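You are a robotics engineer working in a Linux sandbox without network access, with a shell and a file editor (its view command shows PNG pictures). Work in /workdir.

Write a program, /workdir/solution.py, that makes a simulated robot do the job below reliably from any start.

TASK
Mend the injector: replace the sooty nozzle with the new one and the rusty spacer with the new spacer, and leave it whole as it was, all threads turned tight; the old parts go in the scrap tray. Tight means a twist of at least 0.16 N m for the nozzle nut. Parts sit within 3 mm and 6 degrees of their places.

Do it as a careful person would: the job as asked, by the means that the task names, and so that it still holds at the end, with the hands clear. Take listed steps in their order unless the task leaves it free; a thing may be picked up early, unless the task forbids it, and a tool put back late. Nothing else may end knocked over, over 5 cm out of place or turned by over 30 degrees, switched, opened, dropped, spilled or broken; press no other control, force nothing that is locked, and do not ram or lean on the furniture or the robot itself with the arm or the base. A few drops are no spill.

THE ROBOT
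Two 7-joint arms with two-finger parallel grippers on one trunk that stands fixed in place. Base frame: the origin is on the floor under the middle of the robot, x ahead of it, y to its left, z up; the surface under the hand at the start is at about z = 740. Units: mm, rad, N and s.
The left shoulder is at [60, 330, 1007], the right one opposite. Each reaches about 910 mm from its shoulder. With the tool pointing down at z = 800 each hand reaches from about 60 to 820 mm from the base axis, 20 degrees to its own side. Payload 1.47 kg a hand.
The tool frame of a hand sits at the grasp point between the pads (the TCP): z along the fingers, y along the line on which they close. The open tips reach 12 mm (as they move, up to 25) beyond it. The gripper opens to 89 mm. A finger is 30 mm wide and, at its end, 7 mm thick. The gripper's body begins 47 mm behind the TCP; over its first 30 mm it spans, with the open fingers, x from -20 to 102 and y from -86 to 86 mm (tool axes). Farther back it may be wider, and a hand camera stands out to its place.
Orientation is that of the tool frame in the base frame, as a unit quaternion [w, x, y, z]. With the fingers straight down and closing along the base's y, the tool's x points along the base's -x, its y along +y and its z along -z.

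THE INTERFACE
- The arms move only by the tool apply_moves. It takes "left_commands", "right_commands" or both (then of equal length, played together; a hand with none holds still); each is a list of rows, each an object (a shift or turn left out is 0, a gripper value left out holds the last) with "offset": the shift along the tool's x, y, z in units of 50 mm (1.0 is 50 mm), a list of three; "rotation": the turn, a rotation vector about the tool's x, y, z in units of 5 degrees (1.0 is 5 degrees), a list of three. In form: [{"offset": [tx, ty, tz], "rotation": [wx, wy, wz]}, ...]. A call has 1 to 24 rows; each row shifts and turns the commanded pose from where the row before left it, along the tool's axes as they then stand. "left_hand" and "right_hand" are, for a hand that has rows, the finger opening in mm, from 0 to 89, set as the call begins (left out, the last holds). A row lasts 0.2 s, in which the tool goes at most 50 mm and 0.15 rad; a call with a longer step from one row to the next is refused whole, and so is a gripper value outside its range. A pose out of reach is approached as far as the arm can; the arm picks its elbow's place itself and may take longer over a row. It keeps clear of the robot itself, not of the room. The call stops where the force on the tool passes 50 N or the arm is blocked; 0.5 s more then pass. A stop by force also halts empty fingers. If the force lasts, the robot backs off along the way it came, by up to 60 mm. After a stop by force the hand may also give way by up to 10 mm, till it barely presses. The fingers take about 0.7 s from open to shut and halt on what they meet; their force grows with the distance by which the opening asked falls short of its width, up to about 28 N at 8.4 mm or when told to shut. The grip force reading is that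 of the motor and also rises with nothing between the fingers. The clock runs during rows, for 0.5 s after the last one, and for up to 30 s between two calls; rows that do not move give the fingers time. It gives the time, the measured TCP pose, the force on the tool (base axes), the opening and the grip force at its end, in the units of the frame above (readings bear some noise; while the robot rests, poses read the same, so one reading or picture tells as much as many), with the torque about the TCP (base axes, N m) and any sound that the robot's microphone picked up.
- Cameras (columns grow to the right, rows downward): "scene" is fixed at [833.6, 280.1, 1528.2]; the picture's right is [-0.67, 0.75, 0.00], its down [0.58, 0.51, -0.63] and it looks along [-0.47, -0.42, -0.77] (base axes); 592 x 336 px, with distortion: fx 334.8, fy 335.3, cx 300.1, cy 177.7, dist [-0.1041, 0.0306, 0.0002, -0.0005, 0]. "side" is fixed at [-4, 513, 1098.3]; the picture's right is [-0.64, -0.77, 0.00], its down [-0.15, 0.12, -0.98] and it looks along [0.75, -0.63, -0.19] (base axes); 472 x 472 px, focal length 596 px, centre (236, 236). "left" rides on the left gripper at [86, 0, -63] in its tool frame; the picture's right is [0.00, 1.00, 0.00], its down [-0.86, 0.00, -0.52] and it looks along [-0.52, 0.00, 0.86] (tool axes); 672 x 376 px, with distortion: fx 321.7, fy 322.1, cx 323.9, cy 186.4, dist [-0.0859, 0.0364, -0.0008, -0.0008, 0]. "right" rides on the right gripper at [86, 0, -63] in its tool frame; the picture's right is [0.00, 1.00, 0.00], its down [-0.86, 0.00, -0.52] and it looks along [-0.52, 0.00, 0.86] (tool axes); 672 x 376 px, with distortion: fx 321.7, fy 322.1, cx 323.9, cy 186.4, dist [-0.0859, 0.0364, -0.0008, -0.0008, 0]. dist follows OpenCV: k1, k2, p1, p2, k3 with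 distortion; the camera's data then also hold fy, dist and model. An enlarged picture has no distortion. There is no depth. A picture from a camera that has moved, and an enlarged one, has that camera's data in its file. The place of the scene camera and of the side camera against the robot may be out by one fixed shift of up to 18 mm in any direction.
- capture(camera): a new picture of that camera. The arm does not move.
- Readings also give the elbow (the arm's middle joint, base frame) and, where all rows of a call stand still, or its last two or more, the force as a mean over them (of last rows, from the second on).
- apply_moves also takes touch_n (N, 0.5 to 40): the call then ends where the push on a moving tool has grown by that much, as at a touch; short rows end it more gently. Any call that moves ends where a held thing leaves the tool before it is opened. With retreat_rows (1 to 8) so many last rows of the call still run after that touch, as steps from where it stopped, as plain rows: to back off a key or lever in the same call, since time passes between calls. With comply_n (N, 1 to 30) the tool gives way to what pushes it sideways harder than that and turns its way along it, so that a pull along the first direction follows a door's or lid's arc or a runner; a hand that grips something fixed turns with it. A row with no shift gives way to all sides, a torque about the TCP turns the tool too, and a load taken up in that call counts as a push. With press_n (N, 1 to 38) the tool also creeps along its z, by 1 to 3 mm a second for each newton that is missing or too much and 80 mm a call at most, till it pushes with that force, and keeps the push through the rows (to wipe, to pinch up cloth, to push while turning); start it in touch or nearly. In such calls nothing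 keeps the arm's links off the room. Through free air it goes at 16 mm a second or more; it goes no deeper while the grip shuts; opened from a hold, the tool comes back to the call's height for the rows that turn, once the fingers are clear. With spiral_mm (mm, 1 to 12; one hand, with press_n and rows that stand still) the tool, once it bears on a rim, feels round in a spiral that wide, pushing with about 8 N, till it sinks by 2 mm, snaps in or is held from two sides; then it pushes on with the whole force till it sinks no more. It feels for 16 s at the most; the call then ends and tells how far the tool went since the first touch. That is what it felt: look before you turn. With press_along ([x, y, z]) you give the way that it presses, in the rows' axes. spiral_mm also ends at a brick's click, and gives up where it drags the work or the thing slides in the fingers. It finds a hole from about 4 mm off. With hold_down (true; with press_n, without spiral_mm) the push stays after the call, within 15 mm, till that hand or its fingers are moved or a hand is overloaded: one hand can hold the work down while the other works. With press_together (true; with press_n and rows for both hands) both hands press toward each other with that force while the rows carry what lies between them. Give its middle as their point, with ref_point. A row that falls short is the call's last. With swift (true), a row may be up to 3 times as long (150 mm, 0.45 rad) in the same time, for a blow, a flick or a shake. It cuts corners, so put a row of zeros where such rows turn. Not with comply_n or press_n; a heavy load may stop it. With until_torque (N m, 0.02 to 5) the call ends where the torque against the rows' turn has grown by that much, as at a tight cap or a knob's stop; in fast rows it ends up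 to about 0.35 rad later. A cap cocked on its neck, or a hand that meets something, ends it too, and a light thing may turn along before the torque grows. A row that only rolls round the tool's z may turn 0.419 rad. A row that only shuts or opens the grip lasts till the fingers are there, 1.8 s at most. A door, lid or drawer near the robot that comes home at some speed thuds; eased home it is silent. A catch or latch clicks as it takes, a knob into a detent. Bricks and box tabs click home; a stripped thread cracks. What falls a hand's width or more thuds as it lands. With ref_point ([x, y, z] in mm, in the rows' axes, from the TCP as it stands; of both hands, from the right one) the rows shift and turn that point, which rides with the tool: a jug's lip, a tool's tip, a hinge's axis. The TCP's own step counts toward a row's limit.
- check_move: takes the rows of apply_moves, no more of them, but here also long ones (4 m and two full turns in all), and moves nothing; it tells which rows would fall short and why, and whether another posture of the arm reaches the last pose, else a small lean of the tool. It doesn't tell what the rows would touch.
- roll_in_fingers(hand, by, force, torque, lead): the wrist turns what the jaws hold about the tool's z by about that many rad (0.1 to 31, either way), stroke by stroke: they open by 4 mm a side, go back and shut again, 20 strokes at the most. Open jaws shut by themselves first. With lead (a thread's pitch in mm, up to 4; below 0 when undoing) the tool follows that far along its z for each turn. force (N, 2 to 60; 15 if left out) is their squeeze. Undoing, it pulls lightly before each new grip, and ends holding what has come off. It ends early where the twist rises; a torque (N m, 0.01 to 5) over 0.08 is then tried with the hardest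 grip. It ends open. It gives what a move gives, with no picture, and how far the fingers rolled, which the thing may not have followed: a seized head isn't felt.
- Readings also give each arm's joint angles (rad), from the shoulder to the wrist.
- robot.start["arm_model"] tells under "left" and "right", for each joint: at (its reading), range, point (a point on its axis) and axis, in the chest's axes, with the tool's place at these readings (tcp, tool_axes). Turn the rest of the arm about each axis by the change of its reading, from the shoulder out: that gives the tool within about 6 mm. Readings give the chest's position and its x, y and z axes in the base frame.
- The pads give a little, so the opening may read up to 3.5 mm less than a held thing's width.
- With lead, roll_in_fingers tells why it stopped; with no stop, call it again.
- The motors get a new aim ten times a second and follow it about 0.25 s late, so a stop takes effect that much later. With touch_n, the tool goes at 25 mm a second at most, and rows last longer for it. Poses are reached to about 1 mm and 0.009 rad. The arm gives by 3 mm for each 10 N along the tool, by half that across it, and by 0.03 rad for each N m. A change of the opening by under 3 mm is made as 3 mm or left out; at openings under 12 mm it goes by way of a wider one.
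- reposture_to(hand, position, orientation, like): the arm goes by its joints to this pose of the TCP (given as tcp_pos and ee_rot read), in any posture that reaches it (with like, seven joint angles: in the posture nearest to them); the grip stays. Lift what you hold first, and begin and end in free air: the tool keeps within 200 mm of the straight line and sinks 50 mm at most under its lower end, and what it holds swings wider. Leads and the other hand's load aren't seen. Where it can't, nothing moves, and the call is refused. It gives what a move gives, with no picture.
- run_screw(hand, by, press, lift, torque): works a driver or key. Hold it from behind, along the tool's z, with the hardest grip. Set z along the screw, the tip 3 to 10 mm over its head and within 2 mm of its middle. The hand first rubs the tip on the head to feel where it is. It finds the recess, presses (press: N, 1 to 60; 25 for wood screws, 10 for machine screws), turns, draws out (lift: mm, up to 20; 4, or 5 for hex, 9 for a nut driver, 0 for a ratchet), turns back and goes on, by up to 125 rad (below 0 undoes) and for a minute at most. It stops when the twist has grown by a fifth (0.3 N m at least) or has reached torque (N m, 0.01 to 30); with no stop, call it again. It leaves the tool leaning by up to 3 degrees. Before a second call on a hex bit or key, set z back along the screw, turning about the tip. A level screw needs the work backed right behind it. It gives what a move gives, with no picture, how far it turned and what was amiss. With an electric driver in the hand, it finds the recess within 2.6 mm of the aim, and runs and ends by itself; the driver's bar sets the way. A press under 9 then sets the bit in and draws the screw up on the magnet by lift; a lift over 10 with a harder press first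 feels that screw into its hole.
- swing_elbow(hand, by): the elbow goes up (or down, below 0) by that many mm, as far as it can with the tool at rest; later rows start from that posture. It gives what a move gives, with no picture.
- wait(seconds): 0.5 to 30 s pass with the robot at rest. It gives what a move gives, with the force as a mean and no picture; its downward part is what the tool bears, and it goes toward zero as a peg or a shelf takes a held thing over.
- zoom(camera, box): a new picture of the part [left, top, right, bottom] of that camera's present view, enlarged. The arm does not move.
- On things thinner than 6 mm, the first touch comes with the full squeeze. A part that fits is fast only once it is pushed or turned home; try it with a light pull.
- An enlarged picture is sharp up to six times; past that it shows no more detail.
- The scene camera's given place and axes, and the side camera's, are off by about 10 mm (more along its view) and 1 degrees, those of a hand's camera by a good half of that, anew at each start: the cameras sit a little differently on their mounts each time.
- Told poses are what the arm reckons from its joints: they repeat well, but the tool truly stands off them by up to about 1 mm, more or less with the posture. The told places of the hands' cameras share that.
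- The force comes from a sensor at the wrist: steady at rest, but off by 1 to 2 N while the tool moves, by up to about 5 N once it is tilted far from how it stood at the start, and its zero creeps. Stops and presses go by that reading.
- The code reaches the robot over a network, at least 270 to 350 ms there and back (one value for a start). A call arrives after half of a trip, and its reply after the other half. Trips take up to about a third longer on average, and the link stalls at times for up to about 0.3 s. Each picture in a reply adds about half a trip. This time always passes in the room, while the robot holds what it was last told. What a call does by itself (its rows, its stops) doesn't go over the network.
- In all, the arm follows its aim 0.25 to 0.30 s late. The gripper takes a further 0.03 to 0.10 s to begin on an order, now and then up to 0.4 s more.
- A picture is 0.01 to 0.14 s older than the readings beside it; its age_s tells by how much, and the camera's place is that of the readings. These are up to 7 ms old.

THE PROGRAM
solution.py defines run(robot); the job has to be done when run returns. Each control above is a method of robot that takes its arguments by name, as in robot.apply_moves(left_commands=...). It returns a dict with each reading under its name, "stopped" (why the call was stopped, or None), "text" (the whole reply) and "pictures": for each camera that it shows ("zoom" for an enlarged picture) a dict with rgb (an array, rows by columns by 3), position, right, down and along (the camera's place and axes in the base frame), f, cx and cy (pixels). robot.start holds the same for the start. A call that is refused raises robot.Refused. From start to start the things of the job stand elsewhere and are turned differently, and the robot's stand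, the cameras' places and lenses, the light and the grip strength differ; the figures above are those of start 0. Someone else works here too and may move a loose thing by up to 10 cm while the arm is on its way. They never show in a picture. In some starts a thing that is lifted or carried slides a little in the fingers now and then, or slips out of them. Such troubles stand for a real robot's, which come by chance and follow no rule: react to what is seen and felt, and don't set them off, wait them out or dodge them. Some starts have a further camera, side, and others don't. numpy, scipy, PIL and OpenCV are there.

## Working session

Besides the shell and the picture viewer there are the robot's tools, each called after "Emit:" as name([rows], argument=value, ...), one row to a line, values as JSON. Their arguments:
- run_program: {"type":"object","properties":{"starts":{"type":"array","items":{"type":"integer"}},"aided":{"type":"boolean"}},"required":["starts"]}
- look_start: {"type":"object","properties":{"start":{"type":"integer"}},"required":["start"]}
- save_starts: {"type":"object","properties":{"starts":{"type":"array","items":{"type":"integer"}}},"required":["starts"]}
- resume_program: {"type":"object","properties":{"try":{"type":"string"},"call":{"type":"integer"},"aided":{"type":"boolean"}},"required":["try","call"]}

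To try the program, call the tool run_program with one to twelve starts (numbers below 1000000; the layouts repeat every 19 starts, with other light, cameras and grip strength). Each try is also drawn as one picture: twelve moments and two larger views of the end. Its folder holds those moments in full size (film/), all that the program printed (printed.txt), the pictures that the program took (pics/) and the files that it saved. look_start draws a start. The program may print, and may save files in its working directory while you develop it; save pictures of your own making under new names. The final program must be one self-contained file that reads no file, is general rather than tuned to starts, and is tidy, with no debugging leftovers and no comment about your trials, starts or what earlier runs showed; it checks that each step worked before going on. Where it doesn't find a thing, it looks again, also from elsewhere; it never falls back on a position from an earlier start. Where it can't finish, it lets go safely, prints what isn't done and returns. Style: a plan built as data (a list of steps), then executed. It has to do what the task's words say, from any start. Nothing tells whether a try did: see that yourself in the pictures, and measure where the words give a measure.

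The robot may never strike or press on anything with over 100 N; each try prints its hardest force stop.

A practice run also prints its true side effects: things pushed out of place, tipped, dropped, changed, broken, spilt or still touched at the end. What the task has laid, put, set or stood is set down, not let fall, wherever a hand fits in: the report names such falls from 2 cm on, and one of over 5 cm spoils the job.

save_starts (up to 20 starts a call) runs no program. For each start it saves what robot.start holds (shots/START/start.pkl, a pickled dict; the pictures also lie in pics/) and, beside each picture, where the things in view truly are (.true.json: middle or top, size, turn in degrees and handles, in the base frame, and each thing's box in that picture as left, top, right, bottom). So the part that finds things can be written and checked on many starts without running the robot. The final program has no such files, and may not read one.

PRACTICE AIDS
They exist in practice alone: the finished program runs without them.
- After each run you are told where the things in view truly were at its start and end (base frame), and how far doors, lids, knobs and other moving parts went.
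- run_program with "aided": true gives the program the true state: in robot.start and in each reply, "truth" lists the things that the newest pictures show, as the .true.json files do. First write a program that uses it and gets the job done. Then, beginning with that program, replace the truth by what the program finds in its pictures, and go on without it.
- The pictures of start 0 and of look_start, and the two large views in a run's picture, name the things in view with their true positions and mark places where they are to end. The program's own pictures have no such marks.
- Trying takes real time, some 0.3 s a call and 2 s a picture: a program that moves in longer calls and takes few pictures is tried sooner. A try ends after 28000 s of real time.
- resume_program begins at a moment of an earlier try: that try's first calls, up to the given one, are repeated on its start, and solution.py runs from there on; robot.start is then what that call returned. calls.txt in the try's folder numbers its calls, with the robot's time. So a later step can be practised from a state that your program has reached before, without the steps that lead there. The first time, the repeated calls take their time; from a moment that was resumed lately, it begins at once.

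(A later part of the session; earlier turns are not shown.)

```bash
cd /workdir; sed -n 420,900p dev/core.py
```

```text
                cv2.fillConvexPoly(filled, cv2.convexHull(contour), 1)
        return filled > 0

    def columns(self, mask, height):
        return self.cells[mask] + height * Z

    def forget(self, point, radius):
        self.low = self.low[apart(self.low, point) > radius]

    def bare_spots(self, margin):
        spots, room = self.cells[::6, ::6], self.elbow_room[::6, ::6]
        return spots[(room > margin) & (apart(spots, self.origin) < 240)]


# ------------------------------------------------------------------------------ moving

class Arm:
    """One arm with its gripper and camera.

    The tool's attitude is given by a twist (0: the camera faces away from the arm's shoulder)
    and a lean about the line on which the fingers close (above 0: the camera rises).
    """
    TWIST_RANGE = 2.65

    def __init__(self, robot, side):
        self.robot, self.side = robot, side
        self.model = {key: np.array(value) for key, value in robot.start['arm_model'][side].items()}
        self.chest = np.array(robot.start['chest position'])
        self.shoulder = self.chest + self.model['point'][0]
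        self.sign = 1 if side == 'right' else -1
        self.read(robot.start)
        self.aim, self.lean = (self.position, self.rotation), 0
        self.lens = robot.start['pictures'][side]
        self.lens_place = (self.lens['position'] - self.position) @ self.rotation
        self.lens_axes = np.array([self.lens[key] for key in ('right', 'down', 'along')]) @ self.rotation
        self.mount, self.wood = np.zeros(6), None
        self.origin = TABLE * Z     # where the injector's axis meets the table, as this arm reckons
        self.load, self.load_pose = None, None

    def read(self, reply):
        self.position = np.array(reply[self.side + '_tcp_pos'], float)
        self.rotation = Rotation.from_quat(np.roll(reply[self.side + '_ee_rot'], -1)).as_matrix()
        self.opening = reply[self.side + '_opening']
        self.joints = np.array(reply[self.side + '_joint angles'])

    def call(self, control, **arguments):
        """Run a control and tell why it stopped, if it did. A lost load is trouble."""
        try:
            reply = getattr(self.robot, control)(**arguments)
        except self.robot.Refused as refusal:
            raise Trouble(f'{control} was refused: {refusal}') from None
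        self.read(reply)
        if self.load:
            self.load.pose = self.carried()
            if self.opening < self.load.width - 5 or 'left the tool' in (reply['stopped'] or ''):
                self.aim = self.position, self.rotation
                lost, self.load = self.load, None
                raise Trouble(f'the {lost.name} slipped out of the fingers')
        return reply['stopped']

    def take(self, part):
        self.load = part
        self.load_pose = Pose((part.pose.foot - self.position) @ self.rotation, part.pose.axis @ self.rotation)

    def carried(self):
        return Pose(self.position + self.rotation @ self.load_pose.foot, self.rotation @ self.load_pose.axis)

    def bearing(self, point):
        return np.arctan2(point[1] - self.shoulder[1], point[0] - self.shoulder[0])

    def attitude(self, point, twist=0, lean=0):
        return rot(Z * (self.bearing(point) - twist)) @ np.diag([1, -1, -1]) @ rot(Y * lean)

    def twist_facing(self, point, direction):
        """The twist that turns the camera's side of the hand to this direction."""
        return wrap(self.bearing(point) - np.arctan2(direction[1], direction[0]))

    def links(self, joints):
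        """The joints' points and axes, and the tool's place and attitude."""
        turn, shift, points, axes = np.eye(3), self.chest, [], []
        steps = rot(self.model['axis'] * (joints - self.model['at'])[:, None])
        for point, axis, step in zip(self.model['point'], self.model['axis'], steps):
            points.append(turn @ point + shift)
            axes.append(turn @ axis)
            turn, shift = turn @ step, shift + turn @ (point - step @ point)
        return np.array(points), np.array(axes), turn @ self.model['tcp'] + shift, turn @ self.model['tool_axes'].T

    def solve(self, joints, point, rotation):
        """Joint angles for this pose with the first joint left as it is, or None."""
        for _ in range(30):
            points, axes, tcp, reached = self.links(joints)
            error = np.r_[point - tcp, 300 * Rotation.from_matrix(rotation @ reached.T).as_rotvec()]
            if np.abs(error).max() < 0.2:
                low, high = self.model['range'].T
                return joints if (low + 0.08 < joints).all() and (joints < high - 0.08).all() else None
            effect = np.vstack([np.cross(axes, tcp - points).T, 300 * axes.T])[:, 1:]
            step = np.linalg.solve(effect.T @ effect + 25 * np.eye(6), effect.T @ error)
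            joints = joints + np.r_[0, step] * min(1, 0.4 / np.abs(step).max())
        return None

    def posture(self, point, twist=0, lean=0):
        """Joint angles for this pose, or None. The right elbow is kept away from the wall beside it."""
        bearing, rotation = self.bearing(point), self.attitude(point, twist, lean)
        joints = self.solve(np.array([self.sign * bearing, 0, 0, 1.9, 0, 1.2, self.sign * twist]), point, rotation)
        if joints is not None and self.side == 'right' and joints[1] < 0 < bearing:
            joints = self.solve(joints + [-bearing, 0, bearing, 0, 0, 0, 0], point, rotation)
        return joints

    def swing_to(self, point, twist, lean):
        """Go by the joints to a pose nearby. False if it is out of reach."""
        joints, rotation = self.posture(point, twist, lean), self.attitude(point, twist, lean)
        if joints is None:
            return False
        self.lean = lean
        stopped = self.call('reposture_to', hand=self.side, position=point.tolist(), like=joints.tolist(),
                            orientation=np.roll(Rotation.from_matrix(rotation).as_quat(), 1).tolist())
        self.aim = (self.position, self.rotation) if stopped else (point, rotation)
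        if stopped:
            raise Trouble(stopped)
        return True

    def travel(self, point, twist=0, lean=0):
        """Go to a pose by way of travelling height. Lower than overhead, the hand leans only on the spot."""
        if self.posture(point, twist, lean) is None:
            raise Trouble(f'the {self.side} hand cannot reach {point.round()}')
        self.rise()
        ceiling = self.origin[2] + OVERHEAD
        if self.lean and self.position[2] < ceiling:
            self.swing_to(self.position, self.twist_facing(self.position, self.rotation[:, 0]), 0)
        over = level(point, max(point[2], self.origin[2] + TRAVEL))
        start = np.r_[self.position, self.sign * self.joints[6], self.lean]
        end = np.r_[over, twist, lean * (over[2] >= ceiling)]
        stages = list(np.linspace(start, end, int(np.linalg.norm(over - self.position) / 160) + 2)[1:])
        if end[4] != lean:
            stages.append(np.r_[over, twist, lean])
        reached = [self.swing_to(stage[:3], *stage[3:]) for stage in stages]
        if not reached[-1]:
            raise Trouble(f'the {self.side} hand cannot reach {over.round()}')
        if point[2] < over[2]:
            self.go_level(point[2], 12)

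    def glide(self, shifts, turn=np.zeros(3), **options):
        """Move by these shifts, one to a row, turning evenly. Tells why it stopped, if it did."""
        step = turn @ self.aim[1] / len(shifts)
        for first in range(0, len(shifts), 24):
            (position, rotation), rows = self.aim, []
            for shift in shifts[first:first + 24]:
                rows.append({'offset': (shift @ rotation / 50).tolist(), 'rotation': (np.degrees(step) / 5).tolist()})
                position, rotation = position + shift, rotation @ rot(step)
            stopped = self.call('apply_moves', **{self.side + '_commands': rows}, **options)
            astray = stopped or options.get('press_n') or np.linalg.norm(position - self.position) > 3
            self.aim = (self.position, self.rotation) if astray else (position, rotation)
            if stopped:
                return stopped
        return None

    def go_level(self, z, step, **options):
        """Go straight up or down to the level z, in rows of about that length."""
        way = z - self.aim[0][2]
        count = int(abs(way) / step) + 1
        return self.glide([Z * way / count] * count, **options)

    def rise(self):
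        safe = self.origin[2] + TRAVEL
        if self.position[2] < safe - 20:
            stopped = self.go_level(self.position[2] + 20, 5) or self.go_level(safe, 20)
            if stopped:
                raise Trouble(stopped)

    def feel_down(self, z, slack):
        """Go down gently till something is touched near the level z. False if nothing is."""
        if self.aim[0][2] > z + slack and self.go_level(z + slack, 5, touch_n=4):
            return True
        return bool(self.go_level(z - 6, 1.5, touch_n=3))

    def set_fingers(self, opening):
        self.load = None
        self.glide([np.zeros(3)], **{self.side + '_hand': opening})

    def zoom(self, box):
        try:
            reply = self.robot.zoom(camera=self.side, box=[float(edge) for edge in box])
        except self.robot.Refused as refusal:
            raise Trouble(f'zoom was refused: {refusal}') from None
        return View(reply['pictures']['zoom'], self.mount, self.wood)

    def look_wide(self):
        view = self.zoom([0, 0, *self.lens['rgb'].shape[1::-1]])
        if self.wood is None:
            self.wood = view.wood = np.median(view.tones[40:230, 100:-100].reshape(-1, 3), 0)
        return view

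    def look_at(self, point, radius):
        """An enlarged picture of what lies within that radius of the point."""
        seen = self.lens_axes @ ((point - self.position) @ self.rotation - self.lens_place)
        flat = seen[:2] / seen[2]
        k1, k2 = self.lens['dist'][:2]
        middle = flat * (1 + k1 * (flat @ flat) + k2 * (flat @ flat) ** 2) * self.lens['f']
        middle += [self.lens['cx'], self.lens['cy']]
        size = np.array(self.lens['rgb'].shape[1::-1])
        half = np.minimum(size * max(self.lens['f'] * radius / seen[2], 30) / size[1], size / 2)
        middle = np.clip(middle, half, size - half)
        return self.zoom([*(middle - half), *(middle + half)])

    def look_down(self, eye):
        """A wide picture from straight above, with the camera at eye; None if that is out of reach."""
        point = eye - np.diag([1, -1, -1]) @ rot(Y * CAMERA_PITCH) @ self.lens_place
        twist = self.twist_facing(point, X)
        if self.posture(point, twist, CAMERA_PITCH) is None:
            return None
        self.travel(point, twist, CAMERA_PITCH)
        return self.look_wide()

    def room(self, columns, point, twist, lean, opening):
        """The least gap between the hand at this pose and these columns; below 0 they would meet."""
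        half = opening / 2
        finger = [(x, half + y, z, r) for x, y, z, r in
                  [(-9, 3, 20, 6), (0, 3, 20, 6), (9, 3, 20, 6), (-7, 7, 5, 9), (7, 7, 5, 9),
                   (0, 12, -18, 17), (0, 20, -50, 24)]]
        body = [(0, 22, -80, 38), (0, 0, -125, 46), (-45, 0, -125, 30), (0, 0, -185, 50), (0, 0, -245, 60),
                (-70, 0, -245, 60 * (lean > 0)), (88, 0, -66, 24), (55, 0, -85, 24)]
        balls = np.array(finger + body, float)
        balls = np.vstack([balls, balls * [1, -1, 1, 1]])
        centres = point + balls[:, :3] @ self.attitude(point, twist, lean).T
        columns = columns[apart(columns, point) < 200 + 200 * abs(lean)]
        over = np.maximum(centres[:, None, 2] - columns[:, 2], 0)
        return (np.hypot(apart(centres[:, None], columns), over) - balls[:, 3:]).min(initial=100)

    def reaches(self, point, twist, lean):
        """Whether the hand can come down on this pose from travelling height."""
        over = level(point, self.origin[2] + TRAVEL)
        poses = {(0, lean), (1, lean), (1, 0)}
        return abs(twist) < self.TWIST_RANGE and all(
            self.posture(over if high else point, twist, angle) is not None for high, angle in poses)


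# ------------------------------------------------------------------------------ the job

class Job:
    def __init__(self, robot):
        self.right, self.left = Arm(robot, 'right'), Arm(robot, 'left')
        self.parked = set()
        self.chart, self.tray = None, None
        self.nut = Part('nut', NUT, 'brass', 83 + THREAD_DEPTH, guide=107 + NOZZLE.height)
        parts = [self.nut, Part('new spacer', SPACER, 'steel', 95), Part('new nozzle', NOZZLE, 'steel', 107),
                 Part('rusty spacer', SPACER, 'rust', 95), Part('sooty nozzle', NOZZLE, 'soot', 107)]
        self.parts = {part.name: part for part in parts}

    # -------------------------------------------------------------------------- sharing the space

    def park(self, arm):
        if arm in self.parked:
            return
        if arm is self.left:
            twist = np.clip(arm.sign * arm.joints[6], -2.4, 2.4)
            arm.travel(level(arm.shoulder + [240, 30, 0], TABLE + 390), twist)
        else:
            arm.travel(np.array([440, arm.origin[1] - 270, TABLE + 390]))
        self.parked.add(arm)

    def use(self, arm):
        self.park(self.left if arm is self.right else self.right)
        self.parked.discard(arm)
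        return arm

    def arm_for(self, point):
        far = apart(point, self.right.shoulder) > 650 and point[1] > 0
        return self.use(self.left if far else self.right)

    def nut_arm(self):
        """The arm that turns the nut: the left where it reaches well, as it has no wall beside it."""
        return self.use(self.left if apart(self.left.origin, self.left.shoulder) < 640 else self.right)

    def obstacles(self, spared):
        """Columns (x, y, top) for all that stands on the table, but for the spared part."""
        origin = self.right.origin
        circle = np.array([heading(angle) for angle in np.arange(24) * np.pi / 12])
        columns = [self.chart.tall, self.chart.low]
        columns += [origin + radius * circle + top * Z for radius, top in ((48, 78), (18, 162))]
        if self.tray:
            side = np.linspace(-0.5, 0.5, 26)
            rim = np.vstack([np.c_[side, 0 * side + end][:, ::way] for end in (-0.5, 0.5) for way in (1, -1)])
            for size in (TRAY_SIZE, TRAY_SIZE - 10):
                columns.append(self.tray.middle + rim * size @ self.tray.axes + Z * (TRAY_RIM - TRAY_FLOOR))
        for part in self.parts.values():
            if part is not spared and part.pose:
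                for radius, height in part.shape.corners:
                    lift = radius * np.sin(tilt(part.pose.axis))
                    columns.append(part.pose.foot + height * part.pose.axis + radius * circle[::2] + lift * Z)
        return np.vstack(columns)

    # -------------------------------------------------------------------------- finding things

    def find_injector(self):
        arm = self.use(self.right)
        arm.set_fingers(0)
        arm.travel(arm.position)
        for x, y in ((430, -80), (560, -80), (430, 120), (560, -250)):
            view = arm.look_down(np.array([x, y, TABLE + 470]))
            plates = view.patches(view.colours['plate'] | view.colours['brass'], TABLE + 30, 35, 220) if view else []
            for plate in sorted(plates, key=lambda point: abs(point[1] - y)):
                guess = Pose(level(plate, TABLE + 83), Z)
                close = arm.look_at(CROWN.middle(guess), 75)
                fit = refine(close, CROWN, slide(close, CROWN, [guess], 45)[0], [X, Y, Z])
                shot('injector', close, CROWN, fit)  #dev
                if fit.score > GOOD_FIT and colour_of(close, NUT, fit) == 'brass':
                    self.right.origin = self.left.origin = level(fit.foot, TABLE)
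                    return
        raise Trouble('the injector was not found')

    def calibrate(self, side):
        """Find the camera's mount and the injector's axis from all round, and its level by touch."""
        arm = self.use(getattr(self, side))
        arm.set_fingers(60)
        if arm.wood is None:
            arm.look_down(arm.origin + [30, 0, 400])
        views, seen = [], []
        for twist, height in ((-2.5, OVERHEAD), (-2.5, LOOKOUT), (-0.85, LOOKOUT), (0.85, LOOKOUT), (2.5, LOOKOUT),
                              (2.5, OVERHEAD)):
            if arm.posture(arm.origin + height * Z, twist) is None:
                continue
            arm.travel(arm.origin + height * Z, twist)
            guess = Pose(arm.origin + 83 * Z, Z)
            view = arm.look_at(CROWN.middle(guess) + 6 * Z, 52)
            fit = refine(view, CROWN, slide(view, CROWN, [guess], 28)[0], [X, Y, Z], (), (3, 2, 2, 1.2, 0.8, 0.6, 0.6))
            shot('calib', view, CROWN, fit)  #dev
            if fit.score > GOOD_FIT:
                views.append(view)
                seen.append(view.axes @ (CROWN.middle(fit) - view.eye))
        if len(views) < 4:
            raise Trouble(f'the {side} camera did not see the nut well enough')
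        self.solve_mount(arm, views, seen)
        arm.travel(arm.origin + LOOKOUT * Z)
        arm.set_fingers(22)
        nut_top = 83 + NUT.height + FINGERTIP
        if not arm.feel_down(arm.origin[2] + nut_top - 4, 16):
            raise Trouble('the top of the nut was not felt')
        table = arm.position[2] - nut_top
        arm.rise()
        if abs(table - arm.origin[2]) > 15:
            raise Trouble('the fingers met something over the nut')
        arm.origin = level(arm.origin, table)
        self.solve_mount(arm, views, seen)
        for part in self.parts.values():
            if part.colour != 'steel':
                part.pose = Pose(arm.origin + Z * (83 if part is self.nut else part.seat), Z)

    @staticmethod
    def solve_mount(arm, views, seen):
        def errors(unknowns):
            middle = level(unknowns[6:], arm.origin[2] + 83 + CROWN.height / 2)
            rows = [unknowns[:3] / 5, unknowns[3:6] / 0.008]
            for view, was in zip(views, seen):
                view.remount(unknowns[:6])
                now = view.axes @ (middle - view.eye)
                rows += [(was[:2] - now[:2] * was[2] / now[2]) / 0.2, was[2:] - now[2:]]
            return np.concatenate(rows)

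        solution = least_squares(errors, np.r_[arm.mount, arm.origin[:2]], loss='soft_l1')
        note('   mount', solution.x[:3], np.degrees(solution.x[3:6]), solution.x[6:], arm.origin[2], 'rms %.2f' % np.sqrt(np.mean(solution.fun[6:] ** 2)))  #dev
        if np.median(np.abs(solution.fun)) > 2:
            raise Trouble(f'the views of the {arm.side} camera do not agree')
        arm.mount, arm.origin = solution.x[:6], level(solution.x[6:], arm.origin[2])

    def recognise(self, arm, colour, point, reach):
        """Look closely near this point of the bench. Gives the parts of that colour there, with their fits."""
        floor = level(point, arm.origin[2] + TRAY_FLOOR * self.in_tray(point))
        view = arm.look_at(floor + 18 * Z, reach + 38)
        fits = {part: fit_resting(view, part.shape, floor, reach) for part in self.parts.values() if part.colour == colour}
        [shot(part.name, view, part.shape, fit) for part, fit in fits.items()]  #dev
        found, taken = {}, np.zeros(view.size[::-1], bool)
        for part, fit in sorted(fits.items(), key=lambda item: -item[1].score):
            inside = view.silhouette(part.shape, fit)
            if fit.score > GOOD_FIT and (inside & taken).sum() <= min(inside.sum(), taken.sum()) / 2:
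                taken |= inside
                unmoved = part.pose and apart(part.shape.middle(fit), part.middle) < 5
                if colour_of(view, part.shape, fit) == colour or unmoved:
                    found[part] = fit
        return found

    def identify(self, arm, part, point, reach):
        """Look for the part near this point of the bench. If it is there, note its pose."""
        fit = self.recognise(arm, part.colour, point, reach).get(part)
        if fit:
            part.seen_at(fit)
            self.chart.forget(part.shape.middle(fit), part.shape.height / 2 + 12)
        return bool(fit)

    def sightings(self, arm, view, colour):
        """Look closely at each patch of that colour in a wide picture. Gives (part, fit) for all that fit."""
        mask = view.colours[colour].astype(np.uint8)
        if colour == 'brass':
            mask = cv2.morphologyEx(mask | view.colours['paper'], cv2.MORPH_OPEN, disc(13))
        hidden = view.silhouette(COLUMN, Pose(arm.origin, Z))
        found = []
        for point in view.patches(mask, arm.origin[2] + 15, 7, 80):
            u, v = view.project(point).astype(int)
            if 45 < apart(point, arm.origin) < 460 and not hidden[v, u]:
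                found += self.recognise(arm, colour, point, 22).items()
        return found

    def survey(self, *names):
        """Look the table over from above: chart it, and find the tray and the named parts."""
        arm = self.use(self.right)
        if not arm.load:
            arm.rise()
            arm.set_fingers(0)
        wanted = [self.parts[name] for name in names]
        views, found, tray = [], {}, None
        for x, y in ((45, -150), (45, 150), (130, 0), (-30, 0), (20, 300), (110, -260)):
            view = arm.look_down(arm.origin + [x, y, 400])
            if view is None:
                continue
            views.append(view)
            tray = tray or fit_tray(view, arm.origin[2])[0]
            self.tray = tray or self.tray
            for colour in {part.colour for part in wanted if part not in found or found[part].score < SURE_FIT}:
                for part, fit in self.sightings(arm, view, colour):
                    others = [other.middle for other in self.parts.values() if other.pose and other not in wanted]
                    if part in wanted and all(apart(part.shape.middle(fit), p) > 20 for p in others + part.mistaken):
                        found[part] = best([fit, found.get(part, fit)])
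            sure = all(part in found and found[part].score > SURE_FIT for part in wanted)
            if len(views) > 1 and tray and sure:
                break
        for part, fit in found.items():
            part.seen_at(fit)
        self.chart = Chart(views, arm.origin)
        self.chart.forget(arm.origin, 40)
        if self.tray:
            self.chart.low = self.chart.low[~self.in_tray(self.chart.low, -20)]
        for part in self.parts.values():
            if part.pose:
                self.chart.forget(part.middle, part.shape.height / 2 + 12)
        missing = [part.name for part in wanted if part not in found] + ['scrap tray'] * (not self.tray)
        if missing:
            raise Trouble(f'the {missing[0]} was not found')

    def in_tray(self, points, margin=5):
        if not self.tray:
            return False
        return (np.abs((points - self.tray.middle) @ self.tray.axes.T) < TRAY_SIZE / 2 - margin).all(-1)

    def on_injector(self, part):
        return apart(part.middle, self.right.origin) < 14

    def see_on_injector(self, arm, part):
        """Look for the part on the injector, in its place or caught higher up, and note its pose."""
        lowest = part.seat - THREAD_DEPTH * (part is self.nut)
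        for twist in (0, 1.8, -1.8):
            arm.travel(arm.origin + LOOKOUT * Z, twist)
            seat = Pose(arm.origin + part.seat * Z, Z)
            view = arm.look_at(part.shape.middle(seat) + 8 * Z, part.shape.height / 2 + 26)
            fits = []
            for shape in (CROWN, LOOSE_CROWN) if part is self.nut else (part.shape,):
                slid = slide(view, shape, [Pose(seat.foot + 6 * Z, Z)], 18, arm.rotation[:, 0])[0]
                fits += [refine(view, shape, pose, [X, Y, Z], [X, Y]) for pose in (slid, seat)]
            fit = best(fits)
            shot('on injector: ' + part.name, view, part.shape, fit)  #dev
            possible = fit.foot[2] - arm.origin[2] > lowest - 2.5
            if fit.score > GOOD_FIT and possible and colour_of(view, part.shape, fit) == part.colour:
                part.seen_at(fit)
                return True
        return False

    def seated(self, arm, part):
        error = part.pose.foot - arm.origin - part.seat * Z
        note('   seat error of', part.name, error, 'tilt %.1f' % np.degrees(tilt(part.pose.axis)))  #dev
        return np.hypot(*error[:2]) < 2.2 and error[2] < 2.2 and tilt(part.pose.axis) < 0.07

    def look_over(self, part):
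        """Hover where the part was last and look for it there. Gives the arm that saw it, or None."""
        point = part.middle
        arm = self.arm_for(point)
        arm.rise()
        arm.set_fingers(60)
        if apart(point, arm.origin) < 40 and self.see_on_injector(arm, part):
            return arm
        over = level(point, arm.origin[2] + TRAVEL)
        away = np.clip(arm.twist_facing(over, over - arm.origin), -2.4, 2.4) * (apart(over, arm.origin) < 130)
        if arm.posture(over, away) is None:
            return None
```

```bash
cd /workdir; sed -n 900,1500p dev/core.py
```

```text
            return None
        arm.travel(over, away)
        return arm if self.identify(arm, part, point, 35) else None

    def locate(self, part):
        """Find the part, where it was last or anywhere else. Gives the arm that hovers over it."""
        arm = self.look_over(part)
        for _ in range(3):
            if arm:
                break
            try:
                self.survey(part.name)
            except Trouble:
                self.look_round_injector(part)
            arm = self.look_over(part)
            part.mistaken.append(part.middle)
        part.mistaken = []
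        if not arm:
            raise Trouble(f'the {part.name} was not found')
        return arm

    def look_round_injector(self, part):
        """Look on the injector and at its foot, which hides a part from above."""
        arm = self.use(self.right)
        arm.set_fingers(60)
        if self.see_on_injector(arm, part):
            return
        for twist in (0, 1.25, 2.5, -1.25, -2.5):
            point = arm.origin + 45 * heading(arm.bearing(arm.origin) - twist)
            arm.travel(point + TRAVEL * Z, twist)
            if self.identify(arm, part, point, 42):
                return
        raise Trouble(f'the {part.name} was not found')

    def look_at_tray(self, arm):
        """Hover over the tray and find it anew. Gives the picture."""
        point = self.tray.middle
        for twist in (0, 0, 1.2, -1.2):
            arm.travel(level(point, arm.origin[2] + TRAVEL) + 20 * heading(arm.bearing(point) - twist), twist)
            view = arm.look_wide()
            tray, middle = fit_tray(view, arm.origin[2])
            if tray:
                self.tray = tray
                return view
            point = point if middle is None else middle
        self.survey()
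        raise Trouble('the scrap tray was not where it had been')

    def look_in_hand(self, arm):
        """Measure how the load really lies in the fingers."""
        part, (across, closing, along) = arm.load, arm.rotation.T
        view = arm.look_at(part.middle, part.shape.height / 2 + 24)
        turns = [rot(closing * angle) for angle in np.arange(-8, 9) * 0.1]
        guesses = [Pose(part.handle - turn @ part.pose.axis * part.shape.hold, turn @ part.pose.axis) for turn in turns]
        facing = unit(part.handle - view.eye)
        rough = [part.pose] + slide(view, part.shape, guesses, 12, facing)[:3]
        reaches = (3, 2, 2, 1.2, 0.8, 0.6, 0.6)
        fit = best(refine(view, part.shape, pose, [across, closing, along], [closing], reaches) for pose in rough)
        shot('in hand', view, part.shape, fit)  #dev
        note('   in hand: moved', (fit.foot - part.pose.foot) @ arm.rotation, 'axis', fit.axis @ arm.rotation, 'score %.2f' % fit.score)  #dev
        if fit.score > GOOD_FIT:
            part.pose = Pose(fit.foot, fit.axis)
            arm.take(part)
        return fit.score > GOOD_FIT

    # -------------------------------------------------------------------------- handling

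    @staticmethod
    def grip_point(arm, part, twist, lean):
        """The TCP's place for a grip as deep as the surface under the part allows."""
        along = arm.attitude(part.handle, twist, lean)[:, 2]
        floor = part.shape.lowest(part.pose) + 2 + 13.5 * abs(np.sin(lean))
        depth = np.clip((part.handle[2] - floor) / np.cos(lean), 0, 9.5)
        return part.handle + (depth - FINGERTIP) * along

    def plan_grip(self, arm, part, leans, turning=False):
        """The twist and lean with the most room, and that room. Turning needs the top toward the camera."""
        if self.on_injector(part) and tilt(part.pose.axis) < 0.15:
            return 0, 0, 100
        if np.sin(tilt(part.pose.axis)) < 0.15:
            twists = np.linspace(-2.6, 2.6, 27)
        else:
            twists = [arm.twist_facing(part.handle, way * part.pose.axis) for way in ((1,) if turning else (1, -1))]
        columns, options = self.obstacles(part), []
        for twist in twists:
            for lean in leans:
                point = self.grip_point(arm, part, twist, lean)
                room = arm.room(columns, point, twist, lean, part.width + FINGER_GAP)
                merit = min(room, 20) - 0.5 * abs(twist) - (10 + 20 * abs(lean)) * (lean != leans[0])
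                options.append((merit, twist, lean, room, point))
        for _, twist, lean, room, point in sorted(options, key=lambda option: -option[0]):
            if arm.reaches(point, twist, lean):
                note('   grip', part.name, point, 'twist %.2f lean %.2f room %.0f' % (twist, lean, room))  #dev
                return twist, lean, room
        return 0, 0, -np.inf

    def pick_up(self, arm, part, twist, lean, look=True):
        """Grip a part that has just been seen, after a last look from close by, and lift it."""
        point = self.grip_point(arm, part, twist, lean)
        arm.travel(level(point, arm.origin[2] + TRAVEL), twist, lean)
        arm.set_fingers(part.width + FINGER_GAP)
        if look and not self.on_injector(part):
            if arm.go_level(point[2] + part.shape.height * abs(part.pose.axis[2]) + 30, 5, touch_n=5):
                raise Trouble(f'the hand met something over the {part.name}')
            before = part.pose
            found = self.identify(arm, part, part.shape.middle(before), 12)
            turned = np.linalg.norm(np.cross(part.pose.axis, before.axis)) > 0.2
            if not found or turned or apart(part.middle, part.shape.middle(before)) > 8:
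                raise Trouble(f'the {part.name} has moved')
            point = self.grip_point(arm, part, twist, lean)
            arm.glide([level(point - arm.position, 0)])
        if arm.go_level(point[2] + 8, 5, touch_n=4) or arm.go_level(point[2], 2, touch_n=3):
            if arm.position[2] > point[2] + 5:
                raise Trouble(f'the fingers met something on the way to the {part.name}')
            arm.go_level(arm.position[2] + 1.5, 2)
        arm.set_fingers(0)
        if abs(arm.opening - part.width + 1) > 3:
            arm.set_fingers(part.width + FINGER_GAP)
            raise Trouble(f'the fingers did not close on the {part.name}')
        arm.take(part)
        arm.rise()

    def set_down(self, arm, spot, twist, lean):
        """Put the load on the surface at spot, by touch, and let go."""
        part, rotation = arm.load, arm.attitude(spot, twist, lean)
        hanging = Pose(rotation @ arm.load_pose.foot, rotation @ arm.load_pose.axis)
        fingers = FINGERTIP * np.cos(lean) + 13.5 * abs(np.sin(lean))
        point = spot - level(part.shape.middle(hanging), min(part.shape.lowest(hanging), -fingers))
        arm.travel(level(point, arm.origin[2] + TRAVEL), arm.twist_facing(point, rotation[:, 0]), lean)
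        touched = arm.feel_down(point[2], 14)
        note('   set down', part.name, 'expected', point, 'got', arm.position, touched)  #dev
        if not touched or arm.position[2] > point[2] + 18:
            raise Trouble(f'the {part.name} did not come to rest where it should')
        arm.set_fingers(part.width + FINGER_GAP)
        arm.rise()

    def plan_spot(self, arm, part, lean):
        """A bare spot nearby, and a twist, with room for the hand at this lean."""
        columns, options = self.obstacles(part), []
        for spot in self.chart.bare_spots(50):
            gap = apart(columns, spot).min()
            if gap > 50 and 340 < apart(spot, self.right.shoulder) < 620:
                cost = apart(spot, arm.position) / 60 + apart(spot, arm.origin) / 60 - min(gap, 80) / 10
                for twist in (-2.3, -1.6, -0.8, 0.8, 1.6, 2.3) + (0,) * int(lean >= 0):
                    point = spot + 15 * Z - 18 * arm.attitude(spot, twist, lean)[:, 2]
                    room = arm.room(columns, point, twist, lean, part.width + FINGER_GAP)
                    options.append((cost + 0.5 * abs(twist) - min(room, 25), spot, point, twist))
        for _, spot, point, twist in sorted(options, key=lambda option: option[0])[:150]:
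            if arm.reaches(point, twist, lean):
                note('   spot', spot, twist, lean)  #dev
                return spot, twist
        raise Trouble('there is no free spot on the table')

    def stand_load(self, arm):
        """Set the load down on a bare spot, turned as far toward upright as the hand can lean."""
        self.look_in_hand(arm)
        across, _, along = arm.load_pose.axis
        lean = np.arctan2(across, -along)
        lean = np.clip(lean if lean > -2 else np.pi, *LEAN_RANGE) * (abs(lean) > 0.05)
        self.set_down(arm, *self.plan_spot(arm, arm.load, lean), lean)

    def pick_up_anyhow(self, arm, part):
        twist, lean, room = self.plan_grip(arm, part, (0, 0.25, -0.25, 0.5, -0.5))
        if room < -6:
            raise Trouble(f'there is no room to grip the {part.name}')
        self.pick_up(arm, part, twist, lean)

    def turn_up(self, arm, part):
        """Turn a fallen part up by a quarter, or first lay it where there is room for that."""
        twist, lean, room = self.plan_grip(arm, part, LEAN_RANGE[:1], turning=True)
        if room > 5 and not self.in_tray(part.handle):
            self.pick_up(arm, part, twist, lean)
            self.stand_load(arm)
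        else:
            self.pick_up_anyhow(arm, part)
            lean = arm.lean
            spot, twist = self.plan_spot(arm, part, LEAN_RANGE[0])
            self.set_down(arm, spot, twist if arm.load_pose.axis[0] > 0 else wrap(twist + np.pi), lean)

    def fetch(self, part):
        """Get the part upright into an upright hand. Gives that arm, or None if the part is in place."""
        for _ in range(8):
            arm = self.locate(part)
            if self.on_injector(part) and self.seated(arm, part):
                return None
            if tilt(part.pose.axis) > 0.6:
                self.turn_up(arm, part)
                continue
            self.pick_up_anyhow(arm, part)
            if not arm.lean:
                return arm
            self.stand_load(arm)
        raise Trouble(f'the {part.name} would not stand upright')

    def holder(self, part):
        return next((arm for arm in (self.right, self.left) if arm.load is part), None)

    def lower_onto_injector(self, arm, part):
        """Line the load up with the injector's axis and slide it down to its seat."""
        arm.travel(arm.origin + TRAVEL * Z)
        for gap in (14, 7, 7, 7):
            arm.go_level(arm.aim[0][2] + arm.origin[2] + part.guide + gap - part.pose.foot[2], 5, touch_n=5)
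            if not self.look_in_hand(arm) or tilt(part.pose.axis) > 0.14:
                self.stand_load(arm)
                raise Trouble(f'the {part.name} lay askew in the fingers')
            turn = np.cross(part.pose.axis, Z) * (tilt(part.pose.axis) > 0.025)
            shift = level(arm.origin - arm.position - rot(turn) @ (part.pose.foot - arm.position), 0)
            note('   align', shift, np.degrees(turn))  #dev
            if gap < 10 and np.linalg.norm(shift) < 0.5 and not turn.any():
                break
            arm.glide([shift / 2] * 2 + [0 * Z], turn)
        seat = arm.position[2] + arm.origin[2] + part.seat - part.pose.foot[2]
        arm.feel_down(seat, 45)
        note('   lowered to', arm.position, 'over seat %.1f' % (arm.position[2] - seat))  #dev
        if arm.position[2] > seat + 2.5:
            arm.glide([0 * Z] * 4, press_n=8, spiral_mm=3)
            note('   spiral to', arm.position, 'over seat %.1f' % (arm.position[2] - seat))  #dev
        if arm.position[2] > seat + 4:
            raise Trouble(f'the {part.name} would not go down to its seat')
        arm.set_fingers(part.width + FINGER_GAP)

    def roll_nut(self, arm, direction, **options):
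        """Take the nut and turn it till the roll tells of a stop; that reason is given."""
        point = level(arm.origin, self.nut.handle[2] + FINGERTIP - 10)
        arm.travel(arm.origin + TRAVEL * Z)
        arm.set_fingers(self.nut.width + FINGER_GAP)
        if arm.go_level(point[2], 5, touch_n=4):
            raise Trouble('the fingers met something on the way to the nut')
        for _ in range(5):
            stopped = arm.call('roll_in_fingers', hand=arm.side, by=31 * direction, lead=PITCH * direction,
                               force=40, **options)
            arm.aim = arm.position, arm.rotation
            if stopped:
                return stopped
        raise Trouble('the nut turns without end')

    # -------------------------------------------------------------------------- the steps

    def take_nut_off(self):
        nut = self.nut
        if not self.holder(nut):
            arm = self.nut_arm()
            arm.set_fingers(60)
            if not self.see_on_injector(arm, nut):
                self.locate(nut)
                if self.on_injector(nut):
                    raise Trouble('the nut is hard to see')
                return
            stopped = self.roll_nut(arm, -1)
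            if 'come off' not in stopped:
                raise Trouble(f'the nut did not come off: {stopped}')
            nut.pose = Pose(arm.origin + nut.seat * Z, Z)
            arm.take(nut)
            if arm.go_level(arm.position[2] + 20, 3, touch_n=10):
                arm.set_fingers(nut.width + FINGER_GAP)
                raise Trouble('the nut still holds on its thread')
            arm.rise()
        self.stand_load(self.holder(nut))
        self.locate(nut)

    def scrap(self, name):
        part = self.parts[name]
        if not self.holder(part):
            arm = self.locate(part)
            if self.in_tray(part.middle):
                return
            self.pick_up_anyhow(arm, part)
        arm = self.holder(part)
        if arm is self.left:
            self.stand_load(arm)
            raise Trouble(f'the {name} had to be brought nearer first')
        lean = arm.lean
        self.look_at_tray(arm)
        columns, options = self.obstacles(part), []
        for along in (-32, 32):
            spot = self.tray.middle + along * self.tray.axes[0]
            for way in (1, -1):
                twist = arm.twist_facing(spot, way * self.tray.axes[0])
                room = arm.room(columns, spot + 28 * Z, twist, lean, part.width + FINGER_GAP)
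                if arm.reaches(spot + 28 * Z, twist, lean):
                    options.append((min(room, apart(columns, spot).min() - 20, 15) - abs(twist), spot, twist))
        if not options:
            raise Trouble('the scrap tray is out of reach')
        self.set_down(arm, *max(options, key=lambda option: option[0])[1:], lean)
        self.locate(part)
        if not self.in_tray(part.middle):
            raise Trouble(f'the {name} is not in the scrap tray')

    def fit(self, name):
        part = self.parts[name]
        arm = self.holder(part) or self.fetch(part)
        if arm:
            self.lower_onto_injector(arm, part)
            arm.rise()
            arm.set_fingers(60)
            if not self.see_on_injector(arm, part) or not self.seated(arm, part):
                raise Trouble(f'the {name} is not in its place')

    def tighten_nut(self):
        arm, nut = self.nut_arm(), self.nut
        stopped = self.roll_nut(arm, 1, torque=TORQUE)
        arm.set_fingers(60)
        if 'torque' not in stopped:
            raise Trouble(f'the nut did not come tight: {stopped}')
        if not self.see_on_injector(arm, nut):
            raise Trouble('the nut was not seen on the injector')
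        note('   nut height', nut.pose.foot - arm.origin)  #dev
        if nut.pose.foot[2] - arm.origin[2] > nut.seat - THREAD_DEPTH + 1.5:
            raise Trouble('the nut came tight too high up')

    def check_tray(self):
        self.look_at_tray(self.use(self.right))
        for name in ('sooty nozzle', 'rusty spacer'):
            self.scrap(name)

    def stand_clear(self):
        for arm in (self.right, self.left):
            if arm.load:
                self.stand_load(arm)
        self.park(self.right)
        self.park(self.left)

    def recover(self):
        """After trouble: let things come to rest and take the working hand up, out of their way."""
        for arm in (self.right, self.left):
            if arm not in self.parked:
                arm.call('wait', seconds=2)
                arm.rise()


# What each step brings about, the method of Job that does it, and that method's arguments.
PLAN = [
    ('the injector found', Job.find_injector, ()),
    ('the left camera calibrated', Job.calibrate, ('left',)),
    ('the right camera calibrated', Job.calibrate, ('right',)),
    ('the tray and the new parts found', Job.survey, ('new spacer', 'new nozzle')),
    ('the nut taken off', Job.take_nut_off, ()),
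    ('the sooty nozzle scrapped', Job.scrap, ('sooty nozzle',)),
    ('the rusty spacer scrapped', Job.scrap, ('rusty spacer',)),
    ('the new spacer fitted', Job.fit, ('new spacer',)),
    ('the new nozzle fitted', Job.fit, ('new nozzle',)),
    ('the nut put on', Job.fit, ('nut',)),
    ('the nut tightened', Job.tighten_nut, ()),
    ('the scrap tray checked', Job.check_tray, ()),
]


def attempt(job, method, arguments, tries=TRIES):
    """Run one step till it works. False if it never does."""
    for number in range(tries):
        try:
            if number:
                job.recover()
            method(job, *arguments)
            return True
        except Trouble as trouble:
            print(f'{method.__name__}: {trouble}')
    return False


def run(robot):
    robot = Logged(robot)  #dev
    job = Job(robot)
    for index, (aim, method, arguments) in enumerate(PLAN):
        note('STEP', aim)  #dev
        if not attempt(job, method, arguments):
            print('Not done:', '; '.join(step[0] for step in PLAN[index:]))
            break
    else:
        print('The injector is mended and the old parts are in the scrap tray.')
    attempt(job, Job.stand_clear, (), 3)
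    robot.finish()  #dev
```

```bash
cd /workdir; cat dev/devtools.py; cat dev/build.py; cat dev/ed.py; cat dev/offline.py; ls runs | tail -30; ls dev
```

```text
import os, pickle, time, traceback
np.set_printoptions(precision=2,suppress=True,linewidth=200)
class DEV: lines=[]; n=0; shots=0; t=0; robot=None; truth={}; meta=[]; echo=0
def note(*a,level=1):
    s=' '.join(str(x) for x in a); DEV.lines.append('[%d %.0fs] %s'%(DEV.n,DEV.t,s))
    with open('dev.txt','a') as f: f.write(DEV.lines[-1]+'\n')
    if level<=DEV.echo: print(DEV.lines[-1])
def shot(tag,view,shape=None,fit=None):
    DEV.shots+=1
    if shape is None: im=view
    else:
        P=shape.middle(fit); out=360; u,v=view.project(P); w=(shape.height/2+26)*view.scale(P); k=out/2/w
        M=np.array([[k,0,out/2-u*k],[0,k,out/2-v*k]])
        im=cv2.warpAffine((255*(view.picture['rgb']/255.)**0.7).astype(np.uint8),M,(out,out),flags=cv2.INTER_LINEAR)
        for a,b in view.outline(shape,fit)[1]*k+M[:,2]: cv2.circle(im,(int(np.clip(a,-999,999)*8),int(np.clip(b,-999,999)*8)),6,(0,255,0),-1,cv2.LINE_AA,3)
        cv2.putText(im,'%d %s'%(DEV.n,tag),(3,14),0,0.42,(255,255,0),1); cv2.putText(im,'%.2f'%fit.score,(3,34),0,0.6,(0,255,255),2)
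        tr=[t for n,t in DEV.truth.items() if n in tag or ('nut' in tag and n=='nozzle nut')]
        note('    fit',tag,'%.2f'%fit.score,P,fit.axis,('TRUE %s %s'%(tr[0]['centre'],tr[0]['tilt'])) if tr else '',level=2)
        DEV.meta.append(dict(n=DEV.n,tag=tag,eye=view.eye,axes=view.axes,wood=view.wood,fit=tuple(fit)))
    cv2.imwrite('shot_%03d.jpg'%DEV.shots,np.ascontiguousarray(im[:,:,::-1]))
class Logged:
    def __init__(s,robot): s.robot=robot; s.start=robot.start; s.Refused=robot.Refused; DEV.robot=s
    def __getattr__(s,name):
        def f(**kw):
            r=getattr(s.robot,name)(**kw); DEV.n+=1; DEV.t=r.get('time',DEV.t)
            for t in r.get('truth',[]):
                if 'centre' in t: DEV.truth[t['name']]=t
            if name!='zoom':
                h=kw.get('hand') or ('left' if 'left_commands' in kw else 'right')
                extra=[l[:260] for l in r['text'].split('\n') if not l.startswith(('left_','right_','time','chest','right joints','left joints','stops so far','hardest press'))]
                k={a:b for a,b in kw.items() if not a.endswith('commands') and a not in('like','orientation','hand','position')}
                note('        ',h[0],name[:5],k,r[h+'_tcp_pos'],'F',r[h+'_contact_force'],'o',r[h+'_opening'],'elb',r[h+'_elbow'][1],extra,level=3)
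                if any('leant' in e or 'blocked' in e or 'crack' in e for e in extra): print('!!!',DEV.lines[-1])
            return r
        return f
    def finish(s): pickle.dump(DEV.meta,open('meta.pkl','wb'))
import sys,re
src=open('/workdir/dev/core.py').read()
mode=sys.argv[1] if len(sys.argv)>1 else 'dev'
if mode=='final':
    out='\n'.join(l for l in src.split('\n') if not l.rstrip().endswith('#dev'))
else:
    out=src.replace('from devtools import note, shot, Logged  #dev',open('/workdir/dev/devtools.py').read())
    for f in sys.argv[2:]: out+='\n'+open(f).read()
open('/workdir/solution.py','w').write(out)
compile(out,'solution.py','exec'); print(mode,len(out.split('\n')),'lines')
p='/workdir/dev/core.py'; s=open(p).read()
def rep(a,b,n=1):
    global s
    assert s.count(a)==n,(s.count(a),a)
    s=s.replace(a,b)
def between(a,b,new):
    global s
    assert s.count(a)==1,(s.count(a),a)
    i=s.index(a); j=s.index(b,i+1); s=s[:i]+new+s[j:]
def save(): open(p,'w').write(s)
import sys,pickle,numpy as np,types
sys.path.insert(0,'/workdir/dev')
src=open('/workdir/dev/core.py').read()
src='\n'.join(l for l in src.split('\n') if not l.rstrip().endswith('#dev'))
C=types.ModuleType('C'); exec(src,C.__dict__)
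np.set_printoptions(precision=2,suppress=True,linewidth=200)
class R: pass
def arms(s=0):
    r=R(); r.start=pickle.load(open(f'/workdir/shots/{s}/start.pkl','rb'))
    return C.Arm(r,'right'),C.Arm(r,'left')
005_start0
006_start0
007_start0
007_start11
007_start14
007_start15
007_start4
007_start7
008_start11
008_start14
009_start0
009_start1
009_start13
009_start15
009_start18
009_start4
009_start6
009_start7
010_start0
011_start0
012_start0
013_start0
013_start1
013_start4
014_start0
014_start1
014_start2
014_start3
014_start5
014_start6
base.py
base2.py
base3.py
build.py
col.py
core.py
devtools.py
ed.py
kin.py
mont.py
mounts.pkl
mounts9.pkl
offline.py
sh.py
shots.py
show.py
t.py
t1.py
t2.py
t3.py
t4.py
t5.py
t6.py
t7.py
vis.py
```

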